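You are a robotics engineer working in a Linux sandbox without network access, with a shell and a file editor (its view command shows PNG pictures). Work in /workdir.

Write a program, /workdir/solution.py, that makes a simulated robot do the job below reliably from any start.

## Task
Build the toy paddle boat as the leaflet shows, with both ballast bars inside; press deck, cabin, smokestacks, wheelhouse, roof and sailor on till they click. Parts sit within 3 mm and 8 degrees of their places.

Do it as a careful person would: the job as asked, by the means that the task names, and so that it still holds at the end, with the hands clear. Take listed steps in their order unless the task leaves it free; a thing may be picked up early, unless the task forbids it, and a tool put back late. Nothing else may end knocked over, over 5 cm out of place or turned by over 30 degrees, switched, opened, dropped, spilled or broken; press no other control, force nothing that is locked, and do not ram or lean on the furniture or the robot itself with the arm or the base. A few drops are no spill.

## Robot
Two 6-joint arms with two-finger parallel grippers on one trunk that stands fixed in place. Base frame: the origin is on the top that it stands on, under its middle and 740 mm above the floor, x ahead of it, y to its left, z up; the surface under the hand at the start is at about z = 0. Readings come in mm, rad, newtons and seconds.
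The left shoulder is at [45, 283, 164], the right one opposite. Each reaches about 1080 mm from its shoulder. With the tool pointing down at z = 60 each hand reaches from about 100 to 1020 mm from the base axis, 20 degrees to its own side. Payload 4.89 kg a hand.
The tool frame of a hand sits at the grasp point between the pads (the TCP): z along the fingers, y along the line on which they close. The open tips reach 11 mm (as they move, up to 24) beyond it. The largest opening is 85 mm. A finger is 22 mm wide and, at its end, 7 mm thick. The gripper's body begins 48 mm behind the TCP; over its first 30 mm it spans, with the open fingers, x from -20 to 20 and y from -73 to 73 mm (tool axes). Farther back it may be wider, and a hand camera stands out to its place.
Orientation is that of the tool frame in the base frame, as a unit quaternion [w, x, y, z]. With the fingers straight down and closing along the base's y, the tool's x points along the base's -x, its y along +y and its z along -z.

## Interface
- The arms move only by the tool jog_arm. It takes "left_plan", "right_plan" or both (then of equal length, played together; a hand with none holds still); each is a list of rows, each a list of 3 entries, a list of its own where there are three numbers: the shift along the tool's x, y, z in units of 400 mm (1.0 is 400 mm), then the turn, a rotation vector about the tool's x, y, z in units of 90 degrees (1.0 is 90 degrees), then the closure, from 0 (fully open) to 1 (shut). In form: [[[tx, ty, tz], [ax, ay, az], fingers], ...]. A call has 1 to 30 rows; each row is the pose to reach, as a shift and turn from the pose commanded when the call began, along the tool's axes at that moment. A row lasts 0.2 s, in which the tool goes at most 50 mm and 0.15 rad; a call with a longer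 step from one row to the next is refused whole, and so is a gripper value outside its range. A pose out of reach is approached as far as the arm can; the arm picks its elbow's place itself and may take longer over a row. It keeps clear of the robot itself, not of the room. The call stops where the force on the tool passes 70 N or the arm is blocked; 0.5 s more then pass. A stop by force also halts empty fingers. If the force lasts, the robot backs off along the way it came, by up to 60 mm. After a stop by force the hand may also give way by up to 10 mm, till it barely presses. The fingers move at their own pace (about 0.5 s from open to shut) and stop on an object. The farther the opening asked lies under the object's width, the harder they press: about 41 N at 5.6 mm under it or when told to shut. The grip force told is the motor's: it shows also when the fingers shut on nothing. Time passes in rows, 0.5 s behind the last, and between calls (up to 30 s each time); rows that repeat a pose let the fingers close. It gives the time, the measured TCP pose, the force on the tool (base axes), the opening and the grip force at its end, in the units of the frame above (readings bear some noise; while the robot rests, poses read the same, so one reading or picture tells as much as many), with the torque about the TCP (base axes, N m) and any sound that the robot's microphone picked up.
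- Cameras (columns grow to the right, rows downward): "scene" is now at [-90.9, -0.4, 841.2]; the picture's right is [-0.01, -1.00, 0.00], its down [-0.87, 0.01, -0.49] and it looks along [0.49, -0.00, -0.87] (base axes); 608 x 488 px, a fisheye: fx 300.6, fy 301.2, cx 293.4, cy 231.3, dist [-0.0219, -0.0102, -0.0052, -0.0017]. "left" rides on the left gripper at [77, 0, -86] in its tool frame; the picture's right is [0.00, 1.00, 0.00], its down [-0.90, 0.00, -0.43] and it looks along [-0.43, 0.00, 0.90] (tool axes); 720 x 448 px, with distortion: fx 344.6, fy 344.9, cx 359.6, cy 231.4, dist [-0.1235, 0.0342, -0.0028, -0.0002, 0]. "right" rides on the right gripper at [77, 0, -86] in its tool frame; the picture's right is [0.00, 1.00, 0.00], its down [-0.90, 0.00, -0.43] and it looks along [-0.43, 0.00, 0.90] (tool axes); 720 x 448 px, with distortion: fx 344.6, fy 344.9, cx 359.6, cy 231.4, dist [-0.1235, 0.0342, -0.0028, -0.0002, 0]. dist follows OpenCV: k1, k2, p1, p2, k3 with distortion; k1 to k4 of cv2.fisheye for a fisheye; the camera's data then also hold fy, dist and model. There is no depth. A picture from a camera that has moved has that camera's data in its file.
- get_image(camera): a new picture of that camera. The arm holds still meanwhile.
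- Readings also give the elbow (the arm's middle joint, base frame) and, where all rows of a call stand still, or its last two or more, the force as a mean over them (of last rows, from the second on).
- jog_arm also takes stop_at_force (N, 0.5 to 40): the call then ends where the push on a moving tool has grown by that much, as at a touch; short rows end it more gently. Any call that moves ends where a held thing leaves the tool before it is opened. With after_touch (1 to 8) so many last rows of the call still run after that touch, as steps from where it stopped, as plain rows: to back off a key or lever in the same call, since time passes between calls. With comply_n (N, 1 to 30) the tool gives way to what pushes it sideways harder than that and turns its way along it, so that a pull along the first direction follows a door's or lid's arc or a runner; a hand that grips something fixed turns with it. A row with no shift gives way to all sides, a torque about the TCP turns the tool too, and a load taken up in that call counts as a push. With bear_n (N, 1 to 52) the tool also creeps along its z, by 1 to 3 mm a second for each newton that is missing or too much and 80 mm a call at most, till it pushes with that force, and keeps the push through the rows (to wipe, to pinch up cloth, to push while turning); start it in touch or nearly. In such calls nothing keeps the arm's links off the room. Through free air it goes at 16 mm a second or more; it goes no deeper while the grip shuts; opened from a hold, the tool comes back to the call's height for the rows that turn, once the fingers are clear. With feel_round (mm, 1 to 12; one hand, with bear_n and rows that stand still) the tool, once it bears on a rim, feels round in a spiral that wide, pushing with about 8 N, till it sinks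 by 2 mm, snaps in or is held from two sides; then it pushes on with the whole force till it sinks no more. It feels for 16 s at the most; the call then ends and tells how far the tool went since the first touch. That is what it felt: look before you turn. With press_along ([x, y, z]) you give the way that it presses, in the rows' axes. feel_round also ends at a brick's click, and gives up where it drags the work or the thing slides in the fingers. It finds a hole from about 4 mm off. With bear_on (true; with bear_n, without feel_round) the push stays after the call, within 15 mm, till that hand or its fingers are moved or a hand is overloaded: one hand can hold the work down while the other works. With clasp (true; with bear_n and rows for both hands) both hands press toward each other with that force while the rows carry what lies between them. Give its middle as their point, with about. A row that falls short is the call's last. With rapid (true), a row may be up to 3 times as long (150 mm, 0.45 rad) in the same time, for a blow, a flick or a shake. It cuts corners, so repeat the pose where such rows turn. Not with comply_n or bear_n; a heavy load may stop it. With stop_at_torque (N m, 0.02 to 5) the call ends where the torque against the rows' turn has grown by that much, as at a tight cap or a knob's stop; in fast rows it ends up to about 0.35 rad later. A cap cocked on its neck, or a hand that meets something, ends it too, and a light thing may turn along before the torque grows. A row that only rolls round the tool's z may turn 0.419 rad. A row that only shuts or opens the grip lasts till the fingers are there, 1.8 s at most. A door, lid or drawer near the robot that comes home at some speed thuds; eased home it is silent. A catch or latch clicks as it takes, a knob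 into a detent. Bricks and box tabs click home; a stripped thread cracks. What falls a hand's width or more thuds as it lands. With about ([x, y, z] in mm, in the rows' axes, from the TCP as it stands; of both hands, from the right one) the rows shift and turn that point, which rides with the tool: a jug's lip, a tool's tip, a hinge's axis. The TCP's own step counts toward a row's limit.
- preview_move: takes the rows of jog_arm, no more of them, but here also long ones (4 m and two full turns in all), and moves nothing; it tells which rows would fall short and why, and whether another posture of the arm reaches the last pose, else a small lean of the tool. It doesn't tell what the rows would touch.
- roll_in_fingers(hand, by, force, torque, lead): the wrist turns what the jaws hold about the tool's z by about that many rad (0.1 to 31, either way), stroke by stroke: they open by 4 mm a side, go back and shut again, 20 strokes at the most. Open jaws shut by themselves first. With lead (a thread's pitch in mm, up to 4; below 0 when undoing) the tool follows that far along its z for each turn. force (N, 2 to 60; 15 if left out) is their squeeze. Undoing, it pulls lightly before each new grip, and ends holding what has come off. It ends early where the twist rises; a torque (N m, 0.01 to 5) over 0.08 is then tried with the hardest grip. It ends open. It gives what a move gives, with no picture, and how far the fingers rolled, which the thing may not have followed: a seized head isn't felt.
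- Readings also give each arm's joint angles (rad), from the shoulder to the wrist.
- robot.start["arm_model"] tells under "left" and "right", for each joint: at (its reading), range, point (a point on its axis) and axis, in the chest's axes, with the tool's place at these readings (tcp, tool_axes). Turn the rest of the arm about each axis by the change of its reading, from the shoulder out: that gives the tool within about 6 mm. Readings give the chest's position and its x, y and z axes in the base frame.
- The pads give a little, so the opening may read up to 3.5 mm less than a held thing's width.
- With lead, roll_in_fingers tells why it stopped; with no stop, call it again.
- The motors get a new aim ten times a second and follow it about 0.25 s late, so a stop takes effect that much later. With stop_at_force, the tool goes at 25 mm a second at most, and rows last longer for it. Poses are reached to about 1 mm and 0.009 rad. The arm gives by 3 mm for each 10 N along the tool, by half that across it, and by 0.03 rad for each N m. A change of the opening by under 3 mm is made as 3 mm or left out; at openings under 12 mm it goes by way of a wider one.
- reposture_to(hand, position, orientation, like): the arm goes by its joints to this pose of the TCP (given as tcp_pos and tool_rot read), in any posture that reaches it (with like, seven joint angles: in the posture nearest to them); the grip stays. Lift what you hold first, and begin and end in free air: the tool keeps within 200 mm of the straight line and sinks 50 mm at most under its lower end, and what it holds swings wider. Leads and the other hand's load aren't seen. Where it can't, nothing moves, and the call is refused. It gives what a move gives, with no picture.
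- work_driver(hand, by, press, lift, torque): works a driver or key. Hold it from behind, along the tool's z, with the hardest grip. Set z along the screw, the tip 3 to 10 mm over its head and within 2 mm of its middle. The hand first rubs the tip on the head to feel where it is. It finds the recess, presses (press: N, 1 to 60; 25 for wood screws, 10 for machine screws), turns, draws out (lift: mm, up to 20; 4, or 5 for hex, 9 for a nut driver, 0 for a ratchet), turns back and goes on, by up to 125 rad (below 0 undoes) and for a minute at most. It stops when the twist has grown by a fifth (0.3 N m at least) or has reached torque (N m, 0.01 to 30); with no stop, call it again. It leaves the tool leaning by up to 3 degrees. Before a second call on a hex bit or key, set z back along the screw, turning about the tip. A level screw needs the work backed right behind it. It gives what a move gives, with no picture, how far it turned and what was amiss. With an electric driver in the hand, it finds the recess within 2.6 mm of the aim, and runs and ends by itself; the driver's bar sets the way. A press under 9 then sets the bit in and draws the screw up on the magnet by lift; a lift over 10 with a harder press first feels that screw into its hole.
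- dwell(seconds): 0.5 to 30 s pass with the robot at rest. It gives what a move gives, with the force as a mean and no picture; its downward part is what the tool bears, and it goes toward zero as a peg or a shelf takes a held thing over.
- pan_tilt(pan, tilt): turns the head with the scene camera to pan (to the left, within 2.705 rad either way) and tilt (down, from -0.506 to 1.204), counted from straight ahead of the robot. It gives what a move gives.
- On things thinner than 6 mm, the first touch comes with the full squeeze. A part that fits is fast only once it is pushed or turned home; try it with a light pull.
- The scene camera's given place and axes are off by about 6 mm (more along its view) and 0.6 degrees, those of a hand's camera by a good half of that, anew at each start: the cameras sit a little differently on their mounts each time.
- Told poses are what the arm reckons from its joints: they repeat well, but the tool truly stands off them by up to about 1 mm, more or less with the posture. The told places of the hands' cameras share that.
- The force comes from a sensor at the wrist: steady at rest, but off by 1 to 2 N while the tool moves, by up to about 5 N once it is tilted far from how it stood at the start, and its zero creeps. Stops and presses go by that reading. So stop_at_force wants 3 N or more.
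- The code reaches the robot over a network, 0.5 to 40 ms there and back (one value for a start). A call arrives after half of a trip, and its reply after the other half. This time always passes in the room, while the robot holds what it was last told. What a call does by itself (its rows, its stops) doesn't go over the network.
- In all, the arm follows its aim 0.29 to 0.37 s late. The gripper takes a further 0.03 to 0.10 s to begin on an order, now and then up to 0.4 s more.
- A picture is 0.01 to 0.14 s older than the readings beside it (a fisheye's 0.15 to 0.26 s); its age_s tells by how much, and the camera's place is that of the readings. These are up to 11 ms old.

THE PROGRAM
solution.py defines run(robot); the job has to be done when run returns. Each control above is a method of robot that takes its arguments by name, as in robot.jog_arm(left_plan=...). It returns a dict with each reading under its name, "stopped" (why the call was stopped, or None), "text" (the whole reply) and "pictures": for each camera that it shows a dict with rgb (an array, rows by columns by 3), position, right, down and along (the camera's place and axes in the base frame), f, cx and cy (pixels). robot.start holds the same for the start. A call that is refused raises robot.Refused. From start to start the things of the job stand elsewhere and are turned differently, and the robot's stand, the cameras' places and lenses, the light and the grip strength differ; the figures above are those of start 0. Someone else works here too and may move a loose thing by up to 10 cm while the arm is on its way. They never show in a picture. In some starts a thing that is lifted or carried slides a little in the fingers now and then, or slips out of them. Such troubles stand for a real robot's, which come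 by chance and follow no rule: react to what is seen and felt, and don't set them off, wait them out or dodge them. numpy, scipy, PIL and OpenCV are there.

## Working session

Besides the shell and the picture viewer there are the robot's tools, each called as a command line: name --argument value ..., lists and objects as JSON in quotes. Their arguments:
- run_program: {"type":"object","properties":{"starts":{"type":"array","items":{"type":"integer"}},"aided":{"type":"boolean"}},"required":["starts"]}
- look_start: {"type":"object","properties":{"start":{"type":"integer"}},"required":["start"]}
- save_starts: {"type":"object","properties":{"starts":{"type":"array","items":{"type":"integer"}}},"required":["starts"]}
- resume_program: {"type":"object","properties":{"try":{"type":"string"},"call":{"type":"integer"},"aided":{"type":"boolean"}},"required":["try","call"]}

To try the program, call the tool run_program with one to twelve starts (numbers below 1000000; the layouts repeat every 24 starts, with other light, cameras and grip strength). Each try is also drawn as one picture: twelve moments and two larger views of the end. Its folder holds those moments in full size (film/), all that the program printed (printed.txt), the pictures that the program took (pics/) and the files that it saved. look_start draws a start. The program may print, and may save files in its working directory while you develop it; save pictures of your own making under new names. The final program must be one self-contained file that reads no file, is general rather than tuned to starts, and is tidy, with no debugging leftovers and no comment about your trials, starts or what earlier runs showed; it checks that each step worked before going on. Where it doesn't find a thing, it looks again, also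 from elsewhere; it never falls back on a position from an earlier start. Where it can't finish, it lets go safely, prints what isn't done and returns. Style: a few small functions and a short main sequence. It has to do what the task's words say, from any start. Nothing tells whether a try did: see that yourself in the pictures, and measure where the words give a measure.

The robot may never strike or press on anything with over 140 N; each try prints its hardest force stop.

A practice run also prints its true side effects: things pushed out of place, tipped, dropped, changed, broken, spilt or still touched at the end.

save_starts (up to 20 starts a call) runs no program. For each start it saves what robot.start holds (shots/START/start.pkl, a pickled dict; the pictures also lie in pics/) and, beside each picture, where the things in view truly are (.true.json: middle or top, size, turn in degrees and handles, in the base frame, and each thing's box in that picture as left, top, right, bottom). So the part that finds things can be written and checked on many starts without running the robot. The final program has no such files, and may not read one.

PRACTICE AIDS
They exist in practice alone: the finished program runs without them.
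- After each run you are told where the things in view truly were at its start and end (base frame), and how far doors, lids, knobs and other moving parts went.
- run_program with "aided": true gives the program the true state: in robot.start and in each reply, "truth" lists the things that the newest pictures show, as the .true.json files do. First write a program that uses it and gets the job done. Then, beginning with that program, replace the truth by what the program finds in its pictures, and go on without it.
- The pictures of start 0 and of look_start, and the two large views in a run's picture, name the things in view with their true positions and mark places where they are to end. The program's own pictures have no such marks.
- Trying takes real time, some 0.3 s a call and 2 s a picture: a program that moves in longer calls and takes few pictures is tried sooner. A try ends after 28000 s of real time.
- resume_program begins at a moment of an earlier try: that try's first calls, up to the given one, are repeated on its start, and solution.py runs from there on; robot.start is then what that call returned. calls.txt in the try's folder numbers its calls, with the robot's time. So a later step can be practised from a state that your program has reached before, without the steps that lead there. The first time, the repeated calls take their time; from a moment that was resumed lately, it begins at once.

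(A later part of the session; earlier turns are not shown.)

```bash
cd /workdir && wc -l dev/*.py && ls
```

```text
   127 dev/arm.py
    40 dev/ba.py
    31 dev/base.py
    14 dev/build.py
   240 dev/cell.py
    11 dev/devsolution.py
     2 dev/ed.py
    37 dev/exp.py
   118 dev/finder.py
    98 dev/fit0.py
   178 dev/geo.py
   286 dev/job.py
    34 dev/look.py
    13 dev/mosaic.py
   221 dev/motion.py
    22 dev/ortho.py
   125 dev/parts.py
    40 dev/parts_param.py
   140 dev/plan.py
    37 dev/reach.py
    12 dev/show.py
    35 dev/spy.py
    20 dev/t_bar.py
    17 dev/t_barsize.py
    12 dev/t_boat.py
    10 dev/t_cal.py
    26 dev/t_cal2.py
    36 dev/t_close.py
    18 dev/t_col.py
    14 dev/t_dbg.py
    24 dev/t_find.py
     6 dev/t_g.py
    29 dev/t_grip.py
    11 dev/t_hull.py
     6 dev/t_l.py
    13 dev/t_leaf.py
    14 dev/t_lens.py
    40 dev/t_plan.py
    28 dev/t_plan2.py
    19 dev/t_plan3.py
    14 dev/t_pole.py
    15 dev/t_pole2.py
    27 dev/t_scene.py
    27 dev/t_seat.py
    17 dev/t_slide.py
    23 dev/t_src.py
    15 dev/t_survey.py
   210 dev/vision.py
  2552 total
dev
pics
runs
shots
solution.py
start0
v
```

```bash
cd /workdir && cat dev/job.py
```

```text
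from plan import *

# ---------------------------------------------------------------- the steps

FOUND, CERTAIN = 0.33, 0.55


def examine(cell, part, again=2):
    """Measure a part's pose in two close pictures, and again if it is off their middle; tells whether it is there."""
    size, spot, top = part.shape.radius, part.centre(), apply(part.pose, part.shape.corners)[:, 2].max()
    views = cell.look_twice(np.r_[spot[:2], top - 2], min(size, 60), 160 + size, 28)
    aboard = bool(norm(part.centre() - cell.hull.centre()) < 130)
    if aboard:
        cell.track_boat(views)
    seat, rating, seated = seat_of(cell, part, slack=3), 0, (0, None)
    if seat is not None:
        seated = fit_from(cell.hull.pose @ part.seats[seat], part, views, cell.scenery(), SEATED)
        seated = seated if seat_of(cell, part) is not None else (0, None)
        rating = find(part, views, [], cell.scenery(), [], hops=4)
    if rating < CERTAIN or not seated[0]:
        areas = [cell.ground(part.centre() + grid(40 + 2 * size, 40 + 2 * size, 2))] + cell.shelves() * aboard
        rating = find(part, views, areas, cell.scenery(), part.rests if part.fallen else part.rests[:1], hops=14)
    log("seated", round(seated[0], 2), round(rating, 2))
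    if seated[0] > 0.8 * rating:
        part.pose = seated[1]
    if rating > FOUND and not cell.over_hull(part):
        settle(part, views, cell.board, cell.scenery())
    log("examine", part.name, round(rating, 2), cell.robot.check(part), "seat", rating and seat_of(cell, part))
    if again and rating > FOUND and norm(part.centre() - spot) > 20:
        return examine(cell, part, again - 1)
    return rating > FOUND


def search(cell, part, spot):
    """Look for a part round a spot; tells whether something like it is there."""
    part.pose = None
    views = cell.look_twice(cell.ground(spot), 110, 340, 20)
    areas = [cell.ground(spot + grid(260, 260, 2.5)), *cell.shelves()]
    rating = find(part, views, areas, cell.scenery(), part.rests, hops=10)
    log("search", part.name, round(rating, 2), cell.robot.check(part))
    return rating > 0.2


def locate(cell, part):
    """Find a part where it was, near there, or anywhere."""
    if part.pose is not None:
        spot = part.centre()
        if not part.fallen and examine(cell, part):
            return
        part.fallen = True
        if search(cell, part, spot) and examine(cell, part):
            return
    part.pose = None
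    cell.survey()
    if part.pose is None or not examine(cell, part):
        part.pose, part.fallen = None, True
        raise Setback(f"the {part.name} is not to be found")


def seat_of(cell, part, slack=1):
    """The number of the seat that a part is in, if any."""
    for k in cell.free_seats(part):
        errors = inv(cell.hull.pose @ part.seats[k]) @ part.pose @ part.likenesses
        if norm(apply(errors[0], part.shape.centre) - part.shape.centre) < 2.4 * slack and \
                ((errors[:, 2, 2] > np.cos(np.radians(7 * slack))) & (errors[:, 0, 0] > np.cos(np.radians(11 * slack)))).any():
            return k


def pick(cell, part, arm, width, tool):
    cell.use(arm)
    grip, arm.opening = inv(tool) @ part.pose, min(FULL_OPENING, width + PICK_SPREAD)
    arm.travel(pose(50 * way_in(tool)) @ tool)
    view = arm.picture()
    fit([part], [view], cell.scenery(), (0.3, 0.3, 0.1, 0.002, 0.002, 0.005), (4, 3, 2, 2))
    edges, paint, shown = evidence(part, [view], cell.scenery())
    log("hover", part.name, np.array([edges, paint, shown]), part.centre() - apply(tool @ grip, part.shape.centre), cell.robot.check(part))
    if shown > 0.3 and (edges < 0.25 or paint < 0.3):
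        raise Setback(f"the {part.name} has been moved")
    arm.feel(tool, stride=3)
    short = (inv(arm.pose()) @ tool)[:3, 3]
    if norm(short) > 2.5:
        raise Setback(f"the fingers met something on their way to the {part.name}")
    arm.set_fingers(width - 9)
    log("closed", short, arm.read("grip_width"))
    if not -4 < arm.read("grip_width") - width < 2.5:
        arm.set_fingers(max(width, arm.read("grip_width")) + PICK_SPREAD)
        raise Setback(f"the fingers did not get the {part.name}")
    arm.load, arm.grip, arm.width, part.fallen = part, pose(short * (1, 0, 1)) @ grip, width, False
    if arm.feel(shift(z=part.entry + 3) @ arm.pose(), stride=3, force=12):
        arm.release(PICK_SPREAD)
        raise Setback(f"the {part.name} did not come up")


def check_grip(cell, arm, view):
    """Measure how the load sits in the fingers: as it was taken, or slid toward their tips."""
    part, tool, fits = arm.load, arm.pose(), []
    sight = unit(part.centre() - view.pose[:3, 3])
    across = unit(np.cross(tool[:3, 1], sight))
    for slide in (0, 2.7, 4.2, 6, 8):
        part.pose = tool @ shift(z=slide) @ arm.grip
        frame = pose(part.centre(), np.c_[across, np.cross(sight, across), sight])
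        fit([part], [view], cell.scenery(), (0.4, 0.2, 0.03, 0.002, 0.003, 0.002), (5, 4, 3, 2, 2), frame)
        doubt = 0.1 * (slide > 0) + 0.1 * norm(part.centre() - frame[:3, 3])
        fits.append((evidence(part, [view], cell.scenery())[0] - doubt, part.pose))
    part.pose = max(fits, key=first)[1]
    log("grip", part.name, np.array([f[0] for f in fits]), apply(inv(tool), part.centre()) - apply(arm.grip, part.shape.centre), cell.robot.check(part))
    arm.grip = inv(tool) @ part.pose


def hover(cell, arm, base, targets, watching):
    """Bring the load just over the best of the targets, checking grip and boat on the way; gives that target."""
    part = arm.load
    for low in (False, True):
        tool = stance_for(cell, arm, base.pose @ targets)
        target = inv(base.pose) @ tool @ arm.grip
        arm.travel(shift(z=arm.headroom(tool)) @ tool)
        if low and arm.feel(shift(z=part.entry + 7) @ tool, stride=3):
            raise Setback(f"the {part.name} met something on its way down")
        view = arm.picture()
        check_grip(cell, arm, view)
        if watching:
            cell.track_boat([view])
        if watching and cell.adrift:
            cell.find_boat()
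            return hover(cell, arm, base, targets, watching=False)
    return base.pose @ target


def lower(arm, tool, up, beyond):
    """Lower the load to a pose, and so far beyond, till it touches; tells how high above the pose that is."""
    arm.move(pose((arm.load.entry + 3.5) * up) @ tool, stride=2)
    if not arm.feel(pose(-beyond * up) @ tool, stride=1, force=8 if beyond else 4) and beyond:
        raise Setback(f"nothing bears the {arm.load.name}")
    log("down", arm.pose()[:3, 3] - tool[:3, 3])
    return (arm.pose() - tool)[:3, 3] @ up


def insert(arm, tool, up, offsets):
    """Try the load's seat at each offset, then feel round for it; tells whether the load is in."""
    part = arm.load
    limit, sideways = min(4.5, part.entry / 2 + 0.7), unit(np.cross(tool[:3, 1], up))
    if part.drop:
        return lower(arm, tool, up, beyond=0) < limit
    for x, y in offsets:
        if lower(arm, pose(x * sideways + y * tool[:3, 1]) @ tool, up, beyond=9) < limit:
            return True
    sank = arm.feel_round()
    log("felt", arm.pose()[:3, 3] - tool[:3, 3], sank)
    return sank or (arm.pose() - tool)[:3, 3] @ up < limit


def mount(cell, arm, targets):
    """Put the load into one of its seats and let go; after a miss, measure the boat again and search wider."""
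    part, clicks = arm.load, cell.clicks
    for offsets in ([(0, 0)], [(0, 0), (1.6, 0), (-1.6, 0), (0, 1.4), (0, -1.4), (3.2, 0), (-3.2, 0), (0, 0)]):
        if len(offsets) > 1:
            arm.rise()
            cell.find_boat()
        target = hover(cell, arm, cell.hull, targets, watching=True)
        tool = target @ inv(arm.grip)
        if insert(arm, tool, cell.hull.pose[:3, 2], offsets):
            part.pose = shift(z=-part.drop) @ target
            carry([part, *cell.boat()], shift(*(arm.pose() - tool)[:2, 3]) if len(offsets) == 1 else np.eye(4))
            arm.release(RELEASE_SPREAD)
            part.clicked = cell.clicks > clicks
            return
    raise Setback(f"the {part.name} does not go into its place")


def lay_down(cell, arm, targets):
    """Put the load down on the board and let go."""
    part, target = arm.load, hover(cell, arm, cell.board, targets, watching=False)
    lower(arm, target @ inv(arm.grip), Z, beyond=9)
    part.pose = target
    arm.release(RELEASE_SPREAD)


def press(cell, part):
    """Press on a part with the shut fingers till it clicks."""
    button, options = apply(cell.hull.pose @ part.seats[seat_of(cell, part)], part.button), []
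    targets = np.array([pose(button) @ turn(Z, heading(cell.hull.pose) + yaw) for yaw in range(0, 360, 30)])
    for arm in cell.arms:
        cost, tool = Stances(Space(cell, arm, above=button[2] + 3), [Grasp(DOWN @ shift(z=-tip_depth(0)), 0)], targets, 0).best(0)
        options.append((cost + cell.switching_cost(arm), arm, tool))
    cost, arm, tool = min(options, key=first)
    if np.isinf(cost):
        raise Setback(f"no hand can press the {part.name}")
    cell.use(arm)
    arm.opening, clicks = 0, cell.clicks
    arm.travel(shift(z=arm.headroom(tool)) @ tool)
    touched = arm.feel(shift(z=7) @ tool, stride=3) or arm.feel(shift(z=-5) @ tool, stride=1)
    log("touch", round(arm.pose()[2, 3] - tool[2, 3], 1))
    if not touched or arm.pose()[2, 3] - tool[2, 3] > 5:
        raise Setback(f"the {part.name} is not where it was to be pressed")
    for force in (12, 18, 25, 32, 39, 46, 52):
        if cell.clicks == clicks:
            arm.play([arm.pose()] * 4, bear_n=force)
    part.clicked, part.presses = cell.clicks > clicks, part.presses + 1
    log("pressed", part.name, part.clicked)
    arm.rise()


def recover(cell):
    """Get the hand clear and empty after a setback."""
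    arm = cell.active
    arm.rise()
    if arm.load:
        cell.adrift = True
        places = np.reshape([place @ arm.load.likenesses for place in resting_places(cell, arm.load)], (-1, 4, 4))
        lay_down(cell, arm, inv(cell.board.pose) @ places)


def persist(cell, step, tries):
    """Repeat a step till it tells that it is done, in other postures after each setback; tells whether it got there."""
    cell.restlessness = 0
    for _ in range(tries):
        try:
            if cell.restlessness and cell.active:
                recover(cell)
            if step():
                return True
        except Setback as setback:
            print(f"Setback: {setback}.")
            log("SETBACK", setback)
            cell.restlessness += 2
    return False


def prepare(cell):
    """Get the arms out of the way, calibrate the cameras and find everything."""
    for arm in cell.arms:
        if arm.berth is None:
            arm.fold()
    if not any(arm.calibrated for arm in cell.arms):
        cell.orient()
    cell.calibrate_cameras()
    cell.survey()
    return True


def advance(cell, part):
    """Take the next step that a part needs; tells whether it is in its place and fast."""
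    if not part.clicked:
        locate(cell, part)
    if cell.adrift:
        cell.find_boat()
        return False
    seat = seat_of(cell, part, slack=3 if part.clicked else 1)
    if seat is None:
        grasp, base, targets = plan_transfer(cell, part)
        pick(cell, part, *grasp)
        (mount if base is cell.hull else lay_down)(cell, cell.active, inv(base.pose) @ targets)
    elif part.button and not part.clicked and part.presses < 3:
        press(cell, part)
    else:
        part.seat, part.pose = seat, cell.hull.pose @ part.seats[seat]
    return part.seat is not None


def withdraw(cell):
    if cell.active:
        recover(cell)
        cell.active.travel(cell.active.berth)
    return True


def let_go(arm):
    """Lower the load where it is till it touches, and open the fingers."""
    arm.feel(shift(z=-arm.pose()[2, 3]) @ arm.pose(), stride=4)
    arm.release(PICK_SPREAD)
    return True


def run(robot):
    cell = Cell(robot)
    rechecked = [part for part in cell.parts if part.shape in (WHEEL, RING)]
    if persist(cell, lambda: prepare(cell), 4):
        for part in cell.parts + rechecked:
            part.seat = None
            if not persist(cell, lambda: advance(cell, part), 20):
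                break
    if not persist(cell, lambda: withdraw(cell), 4) and cell.active.load:
        persist(cell, lambda: let_go(cell.active), 1)
    for part in cell.parts:
        if part.seat is None or part.button and not part.clicked:
            print(f"Not done: the {part.name} {'is not in its place' if part.seat is None else 'did not click'}.")
```

```bash
cd /workdir && cat dev/finder.py dev/cell.py
```

```text
from vision import *

# ---------------------------------------------------------------- finding things

ON_THE_LEVEL = (20, 20, 0.01, 1e-4, 1e-4, 0.2)
ANY_WAY = (8, 8, 0.5, 0.1, 0.1, 0.3)
NUDGED = (0.4, 0.4, 0.15, 0.001, 0.001, 0.004)
SEATED = (0.4, 0.4, 0.2, 0.004, 0.004, 0.004)
TIPPED = (2, 2, 2, 0.04, 0.02, 0.02)


def poses_round(frame, half_size, spacing, yaws, rest=np.eye(4)):
    spots = np.array([frame @ pose(spot) for spot in grid(*half_size, spacing).reshape(-1, 3)])
    return (spots[:, None] @ np.array([turn(Z, yaw) @ rest for yaw in yaws])).reshape(-1, 4, 4)


def best_of(thing, poses, views, blur):
    ratings = likeness(thing.shape, poses, views, blur)
    thing.pose = poses[ratings.argmax()]
    return ratings.max()


def unclaimed(view, things, colour):
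    """A copy of the view that shows a colour only where none of the things accounts for it."""
    claimed = np.zeros(view.image.shape[:2], np.uint8)
    alike = [COLOURS.index(c) for c in ("white", "black", "steel")] if colour >= COLOURS.index("white") else [colour]
    for thing in things:
        triangles = apply(thing.pose, thing.shape.triangles)
        ahead = (apply(inv(view.pose), triangles)[..., 2] > 20).all(1)
        claims = np.isin(thing.shape.paints, alike) | (thing.shape is LEAFLET)
        for claim in (False, True) if claimed.any() else (True,):
            for corners in view.project(triangles[ahead & (claims == claim)]):
                cv2.fillConvexPoly(claimed, np.int32(np.rint(corners)), int(claim))
    view = copy.copy(view)
    view.rates = view.rates.copy()
    view.rates[colour] *= 1 - cv2.dilate(claimed, np.ones((5, 5)))
    return view


def seeds(shape, views, spots, count):
    """The spots of a grid round which the views show most of a shape's telling colour."""
    total, seen = 0, 0
    for view in views:
        pixels = view.project(spots)
        clear = view.unobstructed(pixels)
        total, seen = total + view.rate(shape.beacon[0], pixels) * clear, seen + clear
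    blur = 0.25 * shape.radius / norm(spots[0, 1, :2] - spots[0, 0, :2])
    rates = cv2.GaussianBlur(np.float32(total / np.maximum(seen, 1)), (0, 0), blur)
    rates -= cv2.morphologyEx(rates, cv2.MORPH_OPEN, np.ones((int(10 * blur),) * 2))
    peaks = np.flatnonzero((rates >= cv2.dilate(rates, np.ones((7, 7)))) & (rates > 0.1))
    chosen = []
    for spot in spots.reshape(-1, 3)[peaks[np.argsort(-rates.flat[peaks])]]:
        if len(chosen) < count and all(norm(spot - known) > shape.radius for known in chosen):
            chosen.append(spot)
    return chosen


def showing(thing, views):
    return [view for view in views if view.unobstructed(view.project(thing.centre()))]


def quality(thing, views, scenery):
    edges, paint, shown = evidence(thing, views, scenery)
    return edges * min(1, 0.2 + paint) * min(1, shown / 0.3)


def guesses(part, views, area, rests):
    """Likely poses of a part that lies on a grid of spots, the likeliest first."""
    found, size, probe = [], part.shape.radius, Thing(part.name, part.shape)
    for rest in rests:
        lift = 1.2 * apply(rest, part.shape.beacon[1])[2] * Z
        period = 360 / part.order if abs(rest[2, 2]) > 0.9 else 180 if part.reversible else 360
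        for spot in seeds(part.shape, views, area + lift, 16):
            near = [view for view in views if view.unobstructed(view.project(spot))]
            for start in np.arange(0, period, 180):
                yaws = start + np.arange(0, min(period, 180), 15)
                best_of(probe, poses_round(pose(spot - lift), (size / 5,) * 2, size / 5, yaws, rest), near, 1.5 + size / 15)
                rough = pose(rotation=probe.pose[:3, :3]) @ pose(-part.shape.centre)
                finer = poses_round(pose(probe.centre()), (size / 7,) * 2, size / 14, (-8, -4, 0, 4, 8), rough)
                found.append((best_of(probe, finer, near, 1.5), probe.pose))
    return [where for _, where in sorted(found, key=first, reverse=True)]


def fit_from(start, thing, views, scenery, spread):
    """The quality and the pose of a fit that begins at `start`."""
    thing.pose = start
    fit([thing], showing(thing, views), scenery, spread, (8, 6, 5, 4, 3, 2, 2, 1.5))
    tilt = np.degrees(np.arccos(min(1, abs(thing.pose[2, :3]).max())))
    return quality(thing, showing(thing, views), scenery) * (1 - 0.005 * tilt), thing.pose


def find(part, views, areas, scenery, rests, hops=0, spread=ANY_WAY):
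    """Fit a part where it was, where the views suggest, and at random hops from the best fit; tells how good that is."""
    others = [thing for thing in scenery if thing is not part]
    views = [unclaimed(view, others, part.shape.beacon[0]) for view in views]
    starts = [part.pose] * (part.pose is not None)
    for area in areas:
        starts += guesses(part, views, area, rests)[:3 + 2 * len(rests)]
    best = max([(0, part.pose)] + [fit_from(start, part, views, others, spread) for start in starts], key=first)
    for hop in np.random.default_rng(0).normal(0, 2, (hops if best[0] > 0.05 else 0, 6)) / np.repeat([1, 0.8 * part.shape.radius], 3):
        centre = pose(apply(best[1], part.shape.centre))
        best = max(best, fit_from(centre @ twist(hop) @ inv(centre) @ best[1], part, views, others, spread), key=first)
    rating, part.pose = best
    return rating


def settle(part, views, board, scenery):
    """Lay a part that was fitted nearly level exactly on the board or the table, unless it lies across the board's edge."""
    if part.order == ROUND and abs(part.pose[2, 2]) < 0.8:
        part.pose = part.pose @ turn(Z, np.degrees(np.arctan2(-part.pose[2, 0], part.pose[2, 1])))
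    axis, centre = part.pose[:3, np.argmax(abs(part.pose[2, :3]))], pose(part.centre())
    axis = axis * np.sign(axis[2])
    level = centre @ turn(unit(np.cross(axis, Z)), angle(axis, Z)) @ inv(centre) @ part.pose
    corners, height = apply(level, part.shape.corners), floor(board, part.centre(), overhang=-6)
    gap = corners[:, 2].min() - height
    if angle(axis, Z) < 6 and abs(gap) < 6 and floor(board, corners).max() == height:
        part.pose = shift(z=-gap) @ level
        fit([part], views, scenery, (3, 3, 0.01, 1e-4, 1e-4, 0.1), (4, 3, 2, 1.5, 1.5))
from motion import *
from finder import *

# ---------------------------------------------------------------- the robot and what it knows

class Cell:
    def __init__(self, robot):
        self.robot, self.reading = robot, robot.start
        self.random, self.restlessness, self.clicks = np.random.default_rng(0), 0, 0
        self.hull = Part("hull", HULL, [], 1, [], 0)
        self.board, self.leaflet = Thing("board", BOARD), Thing("leaflet", LEAFLET)
        self.parts, self.leaflet_margin, self.adrift = kit(), 40, False
        self.arms, self.active = [Arm(self, "left", 1), Arm(self, "right", -1)], None

    def order(self, control, **arguments):
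        try:
            self.reading = getattr(self.robot, control)(**arguments)
        except self.robot.Refused as refusal:
            raise Setback(f"a move was refused: {refusal}") from refusal
        self.clicks += "snap" in self.reading["text"]
        self.leaflet_margin += 15 * ("leant on" in self.reading["text"])

    def scenery(self):
        return [thing for thing in (self.board, self.leaflet, self.hull, *self.parts) if thing.pose is not None]

    def boat(self):
        return [self.hull, *(part for part in self.parts if part.seat is not None)]

    def boat_top(self):
        return [thing for thing in self.boat() if thing.shape in (HULL, DECK)][-1]

    def free_seats(self, part):
        taken = [other.seat for other in self.parts if other is not part and other.seats is part.seats]
        return [k for k in range(len(part.seats)) if k not in taken]

    def over_hull(self, part):
        return (abs(apply(inv(self.hull.pose), part.centre()) - HULL.centre)[:2] < (113, 40)).all()

    def use(self, arm):
        """Only one arm is out at a time."""
        if self.active not in (None, arm):
            self.active.travel(self.active.berth)
        self.active = arm

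    def switching_cost(self, arm):
        return (8 if self.active not in (None, arm) else 0) + (0 if arm.calibrated else 25)

    def viewpoint(self, arm, points, distance, slant, unlike):
        """The best tool pose for a picture of the points, with its cost."""
        points = points.reshape(-1, 3)
        target, ray = points.mean(0), turn(Y, -14)[:3, 2]
        ranges = distance * np.array([1, 1.3, 1.7])
        leans = [np.eye(4)] + [turn(Z, way) @ turn(Y, lean) @ turn(Z, -way) for lean in (15, 30) for way in range(0, 360, 45)]
        turned = (np.array(leans)[:, None] @ np.array([turn(Z, yaw) @ DOWN for yaw in range(0, 360, 30)])).reshape(-1, 4, 4)
        tools = np.vstack([pose(target) @ turned @ pose(-arm.lens[:3, 3] - far * ray) for far in ranges])
        space = Space(self, arm, without=[arm.load])
        cameras = tools @ arm.lens
        x, y, z = np.einsum("pji,pnj->ipn", cameras[:, :3, :3], points - cameras[:, None, :3, 3])
        framed = (abs(x) < 1.05 * z) & (y > -0.66 * z) & ((y < 0.09 * z) | ((abs(x) < 0.25 * z) & (y < 0.47 * z)))
        steepness = np.degrees(np.arccos(-tools[:, 2, :3] @ ray))
        cost = (space.strain(tools) + 60 * (1 - framed.mean(1)) + np.repeat([0, 7, 16], len(turned))
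                + 0.3 * abs(steepness - slant) + 10 * (1 + tools[:, 2, 2]))
        for view in unlike:
            cost += 12 * ramp(unit(cameras[:, :2, 3] - target[:2]) @ unit(view.pose[:2, 3] - target[:2]), -0.3, 1)
            cost += 8 * ramp(cameras[:, :3, 0] @ view.pose[:3, 0], -0.3, 1)
        blinds = np.vstack([apply(thing.pose, thing.shape.triangles) for thing in (self.leaflet, *self.boat())])
        boxes = arm.boxes() if arm.load else gripper_boxes(FULL_OPENING)

        def rate(k):
            if not space.passable(tools[k:k + 1], boxes):
                return np.inf, None
            return cost[k] + 40 * hidden(cameras[k, :3, 3], points, blinds).mean(), tools[k]

        return cheapest(cost, rate)

    def look(self, points, distance, slant=20, unlike=(), arm=None):
        """Take a picture of the points from about this distance and angle, and from another side than `unlike`."""
        arms = [arm] if arm else [each for each in self.arms if each.load] or self.arms
        options = [(cost + self.switching_cost(each), each, tool) for each in arms
                   for cost, tool in [self.viewpoint(each, points, distance, slant, unlike)]]
        cost, arm, tool = min(options, key=first)
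        if np.isinf(cost):
            raise Setback("no arm can take the picture")
        self.use(arm)
        arm.opening = arm.opening if arm.load else FULL_OPENING
        arm.travel(tool)
        return arm.picture()

    def look_twice(self, centre, size, distance, slant):
        points = centre + grid(size, size, size / 2)
        view = self.look(points, distance, slant)
        return [view, self.look(points, distance, slant, [view], self.active)]

    def ground(self, points):
        return points * (1, 1, 0) + floor(self.board, points)[..., None] * Z

    def shelves(self):
        """Grids of spots on the boat on which a part may come to lie."""
        levels = {HULL: 4, DECK: 36, CABIN: 64}
        return [apply(self.hull.pose, grid(100, 50, 2) + levels[thing.shape] * Z) for thing in self.boat() if thing.shape in levels]

    def track_boat(self, views):
        """Fit the boat anew, as it shifts when touched and may ride up on a chock, and note if it is not there."""
        before, fits = self.hull.pose, []
        level = shift(*before[:2, 3], floor(self.board, before[:3, 3], overhang=60)) @ turn(Z, heading(before))
        perched = [(level @ shift(z=38) @ turn(X, roll) @ shift(z=-35), TIPPED) for roll in (-4, 4) if len(views) > 1]
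        for start, spread in [(level, NUDGED), (before, NUDGED), *perched]:
            self.put_boat(start)
            fit(self.boat(), views, self.scenery(), spread, (8, 6, 4, 3, 2, 1.5, 1.5))
            if not fits or angle(self.hull.pose[:3, 2], Z) > 2.5:
                edges, paint, shown = evidence(self.boat_top(), views, self.scenery())
                fits.append((edges - 0.05 * len(fits[:1]), paint, shown, self.hull.pose))
        edges, paint, shown, where = max(fits, key=first)
        lost = edges < 0.3 or paint < 0.4
        self.put_boat(before if lost or shown < 0.02 else where)
        self.adrift = lost if shown > 0.12 else self.adrift
        log("  boat", untwist(inv(before) @ where) * [1, 1, 1, 57, 57, 57], np.array([edges, paint, shown]), np.array([f[0] for f in fits]) if len(fits) > 1 else "", self.robot.check(self.hull))

    def put_boat(self, where):
        carry(self.boat(), where @ inv(self.hull.pose))

    def find_boat(self):
        """Look for the boat round where it was."""
        top = self.boat_top()
        was, centre = top.pose, top.centre()
        views = self.look_twice(centre, 110, 300, 20)
        area = apply(shift(*centre[:2], was[2, 3]), grid(200, 200, 4))
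        scenery = [thing for thing in self.scenery() if thing not in self.boat()]
        rating = find(top, views, [area], scenery, top.rests[:1], hops=4)
        found, top.pose = top.pose, was
        log("find boat", rating)
        if rating > 0.2:
            carry(self.boat(), found @ inv(was))
            self.track_boat(views)
        if self.adrift:
            raise Setback("the boat is not to be found")

    def orient(self):
        """Find hull, board and leaflet with the scene camera."""
        for pan in (0, 0.5, -0.5):
            self.order("pan_tilt", pan=pan, tilt=1.05)
            self.order("dwell", seconds=0.5)
            picture = self.robot.get_image(camera="scene")["pictures"]["scene"]
            views = [View(picture, camera_pose(picture))]
            for spot in seeds(HULL, views, grid(600, 750, 5) + (450, 0, 25), 1):
                best_of(self.hull, poses_round(shift(*spot[:2], BOARD_TOP), (18, 18), 9, range(0, 360, 8), shift(5)), views, 6)
                fit([self.hull], views, [], ON_THE_LEVEL, (3, 2, 2, 1.5))
                self.board.pose = self.hull.pose @ inv(HULL_ON_BOARD)
                views[0].balance(self.board)
                fit([self.hull, self.board], views, [self.hull], ON_THE_LEVEL)
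                behind = self.board.pose @ shift(0, 310, -BOARD_TOP)
                best_of(self.leaflet, poses_round(behind, (210, 105), 15, range(-32, 33, 4)), views, 10)
                sideways = [self.leaflet.pose @ shift(x) for x in range(-120, 121, 10)]
                rating, self.leaflet.pose = max((fit_from(start, self.leaflet, views, [], ON_THE_LEVEL) for start in sideways), key=first)
                log("leaflet", rating)
                if evidence(self.hull, views, [])[1] > 0.75 and rating > 0.3:
                    return
        raise Setback("the hull or the leaflet is not in sight")

    def hull_points(self):
        return apply(self.hull.pose, grid(110, 40, 20) + (-20, 0, 33))

    def calibrate(self, arm):
        """Measure how the hand's camera sits on its mount, from pictures of the bare hull taken from all round."""
        rough, views, marks = not any(each.calibrated for each in self.arms), [], []
        for distance in (320, 220, 165, 165, 165):
            view = self.look(self.hull_points(), distance, 20, views, arm)
            before = self.hull.pose
            best_of(self.hull, poses_round(before, (12, 12) if views else (44, 44), 4, (-2, 0, 2)), [view], 3)
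            find(self.hull, [view], [], self.scenery(), [], hops=10, spread=(10, 10, 6, 0.02, 0.02, 0.05))
            edges, paint, shown = evidence(self.hull, [view], self.scenery())
            log(arm.name, "view", self.hull.pose[:3, 3], np.array([edges, paint, shown]))
            if edges < 0.45 or paint < 0.7 or shown < 0.3:
                self.hull.pose = before
                continue
            views.append(view)
            marks.append(view.project(apply(self.hull.pose, HULL.corners)))
            arm.mount, self.hull.pose = solve_mount(views, marks, before)
            if rough:
                carry([self.board, self.leaflet], self.hull.pose @ inv(before))
            log(arm.name, "calib", untwist(arm.mount) * [1, 1, 1, 1e3, 1e3, 1e3], self.hull.pose[:3, 3], round(heading(self.hull.pose), 2))
        if len(views) < 3:
            raise Setback(f"the {arm.name} camera has too few good views of the hull")
        for view, seen in zip(views, marks):
            hull = copy.copy(self.hull)
            fit([hull], [view], [self.leaflet], (1, 1, 1, 0.005, 0.005, 0.005), (3, 2, 2, 1.5, 1.5))
            seen[:] = view.project(apply(hull.pose, HULL.corners))
        arm.mount, self.hull.pose = solve_mount(views, marks, self.hull.pose)
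        arm.calibrated, self.leaflet_margin = True, 18

    def calibrate_cameras(self):
        """Calibrate the camera of each hand that can get over the hull."""
        def cost(arm):
            return self.viewpoint(arm, self.hull_points(), 220, 20, ())[0]

        for arm in sorted(self.arms, key=cost):
            log("calibration cost", arm.name, cost(arm))
            if not arm.calibrated and (cost(arm) < 35 or not any(each.calibrated for each in self.arms)):
                self.calibrate(arm)

    def survey(self):
        """Find the loose parts in pictures of the board and the table round it."""
        views = [self.look(apply(self.board.pose, grid(140, 180, 30) + (x, -30, 15)), 400, 10) for x in (-270, 0, 270)]
        fit([self.board], views, self.scenery(), ON_THE_LEVEL, (10, 7, 5, 3, 2, 1.5))
        area = self.ground(apply(self.board.pose, grid(480, 300, 3)))
        loose = [part for part in self.parts if part.seat is None]
        for part in loose:
            part.pose = None
        for part in sorted(loose, key=lambda part: (part.shape.shiny, -np.prod(np.ptp(part.shape.corners, axis=0)))):
            rating = find(part, views, [area], self.scenery(), part.rests if part.fallen else part.rests[:1])
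            log("survey", part.name, round(rating, 2), self.robot.check(part))
            if rating < 0.25:
                part.pose = None


def carry(things, change):
    for thing in things:
        thing.pose = change @ thing.pose


def solve_mount(views, marks, guess):
    """The camera's offset on its mount and the level pose of the hull that put the hull's corners on the marks."""
    def unpack(unknowns):
        return twist(unknowns[:6]), guess @ twist([*unknowns[6:8], 0, 0, 0, unknowns[8]])

    def errors(unknowns):
        mount, hull = unpack(unknowns)
        for view in views:
            view.pose = view.nominal @ mount
        misses = [view.project(apply(hull, HULL.corners)) - seen for view, seen in zip(views, marks)]
        return np.r_[np.ravel(misses) / 3, unknowns[:6] / np.repeat([3, 0.007], 3)]

    solution = least_squares(errors, np.zeros(9), x_scale="jac").x
    log("  rms", np.sqrt((errors(solution)[:-6].reshape(len(views), -1) ** 2).mean(1)) * 3)
    return unpack(solution)


def log(*words):
    with open("log.txt", "a") as file:
        print(*words, file=file)
```

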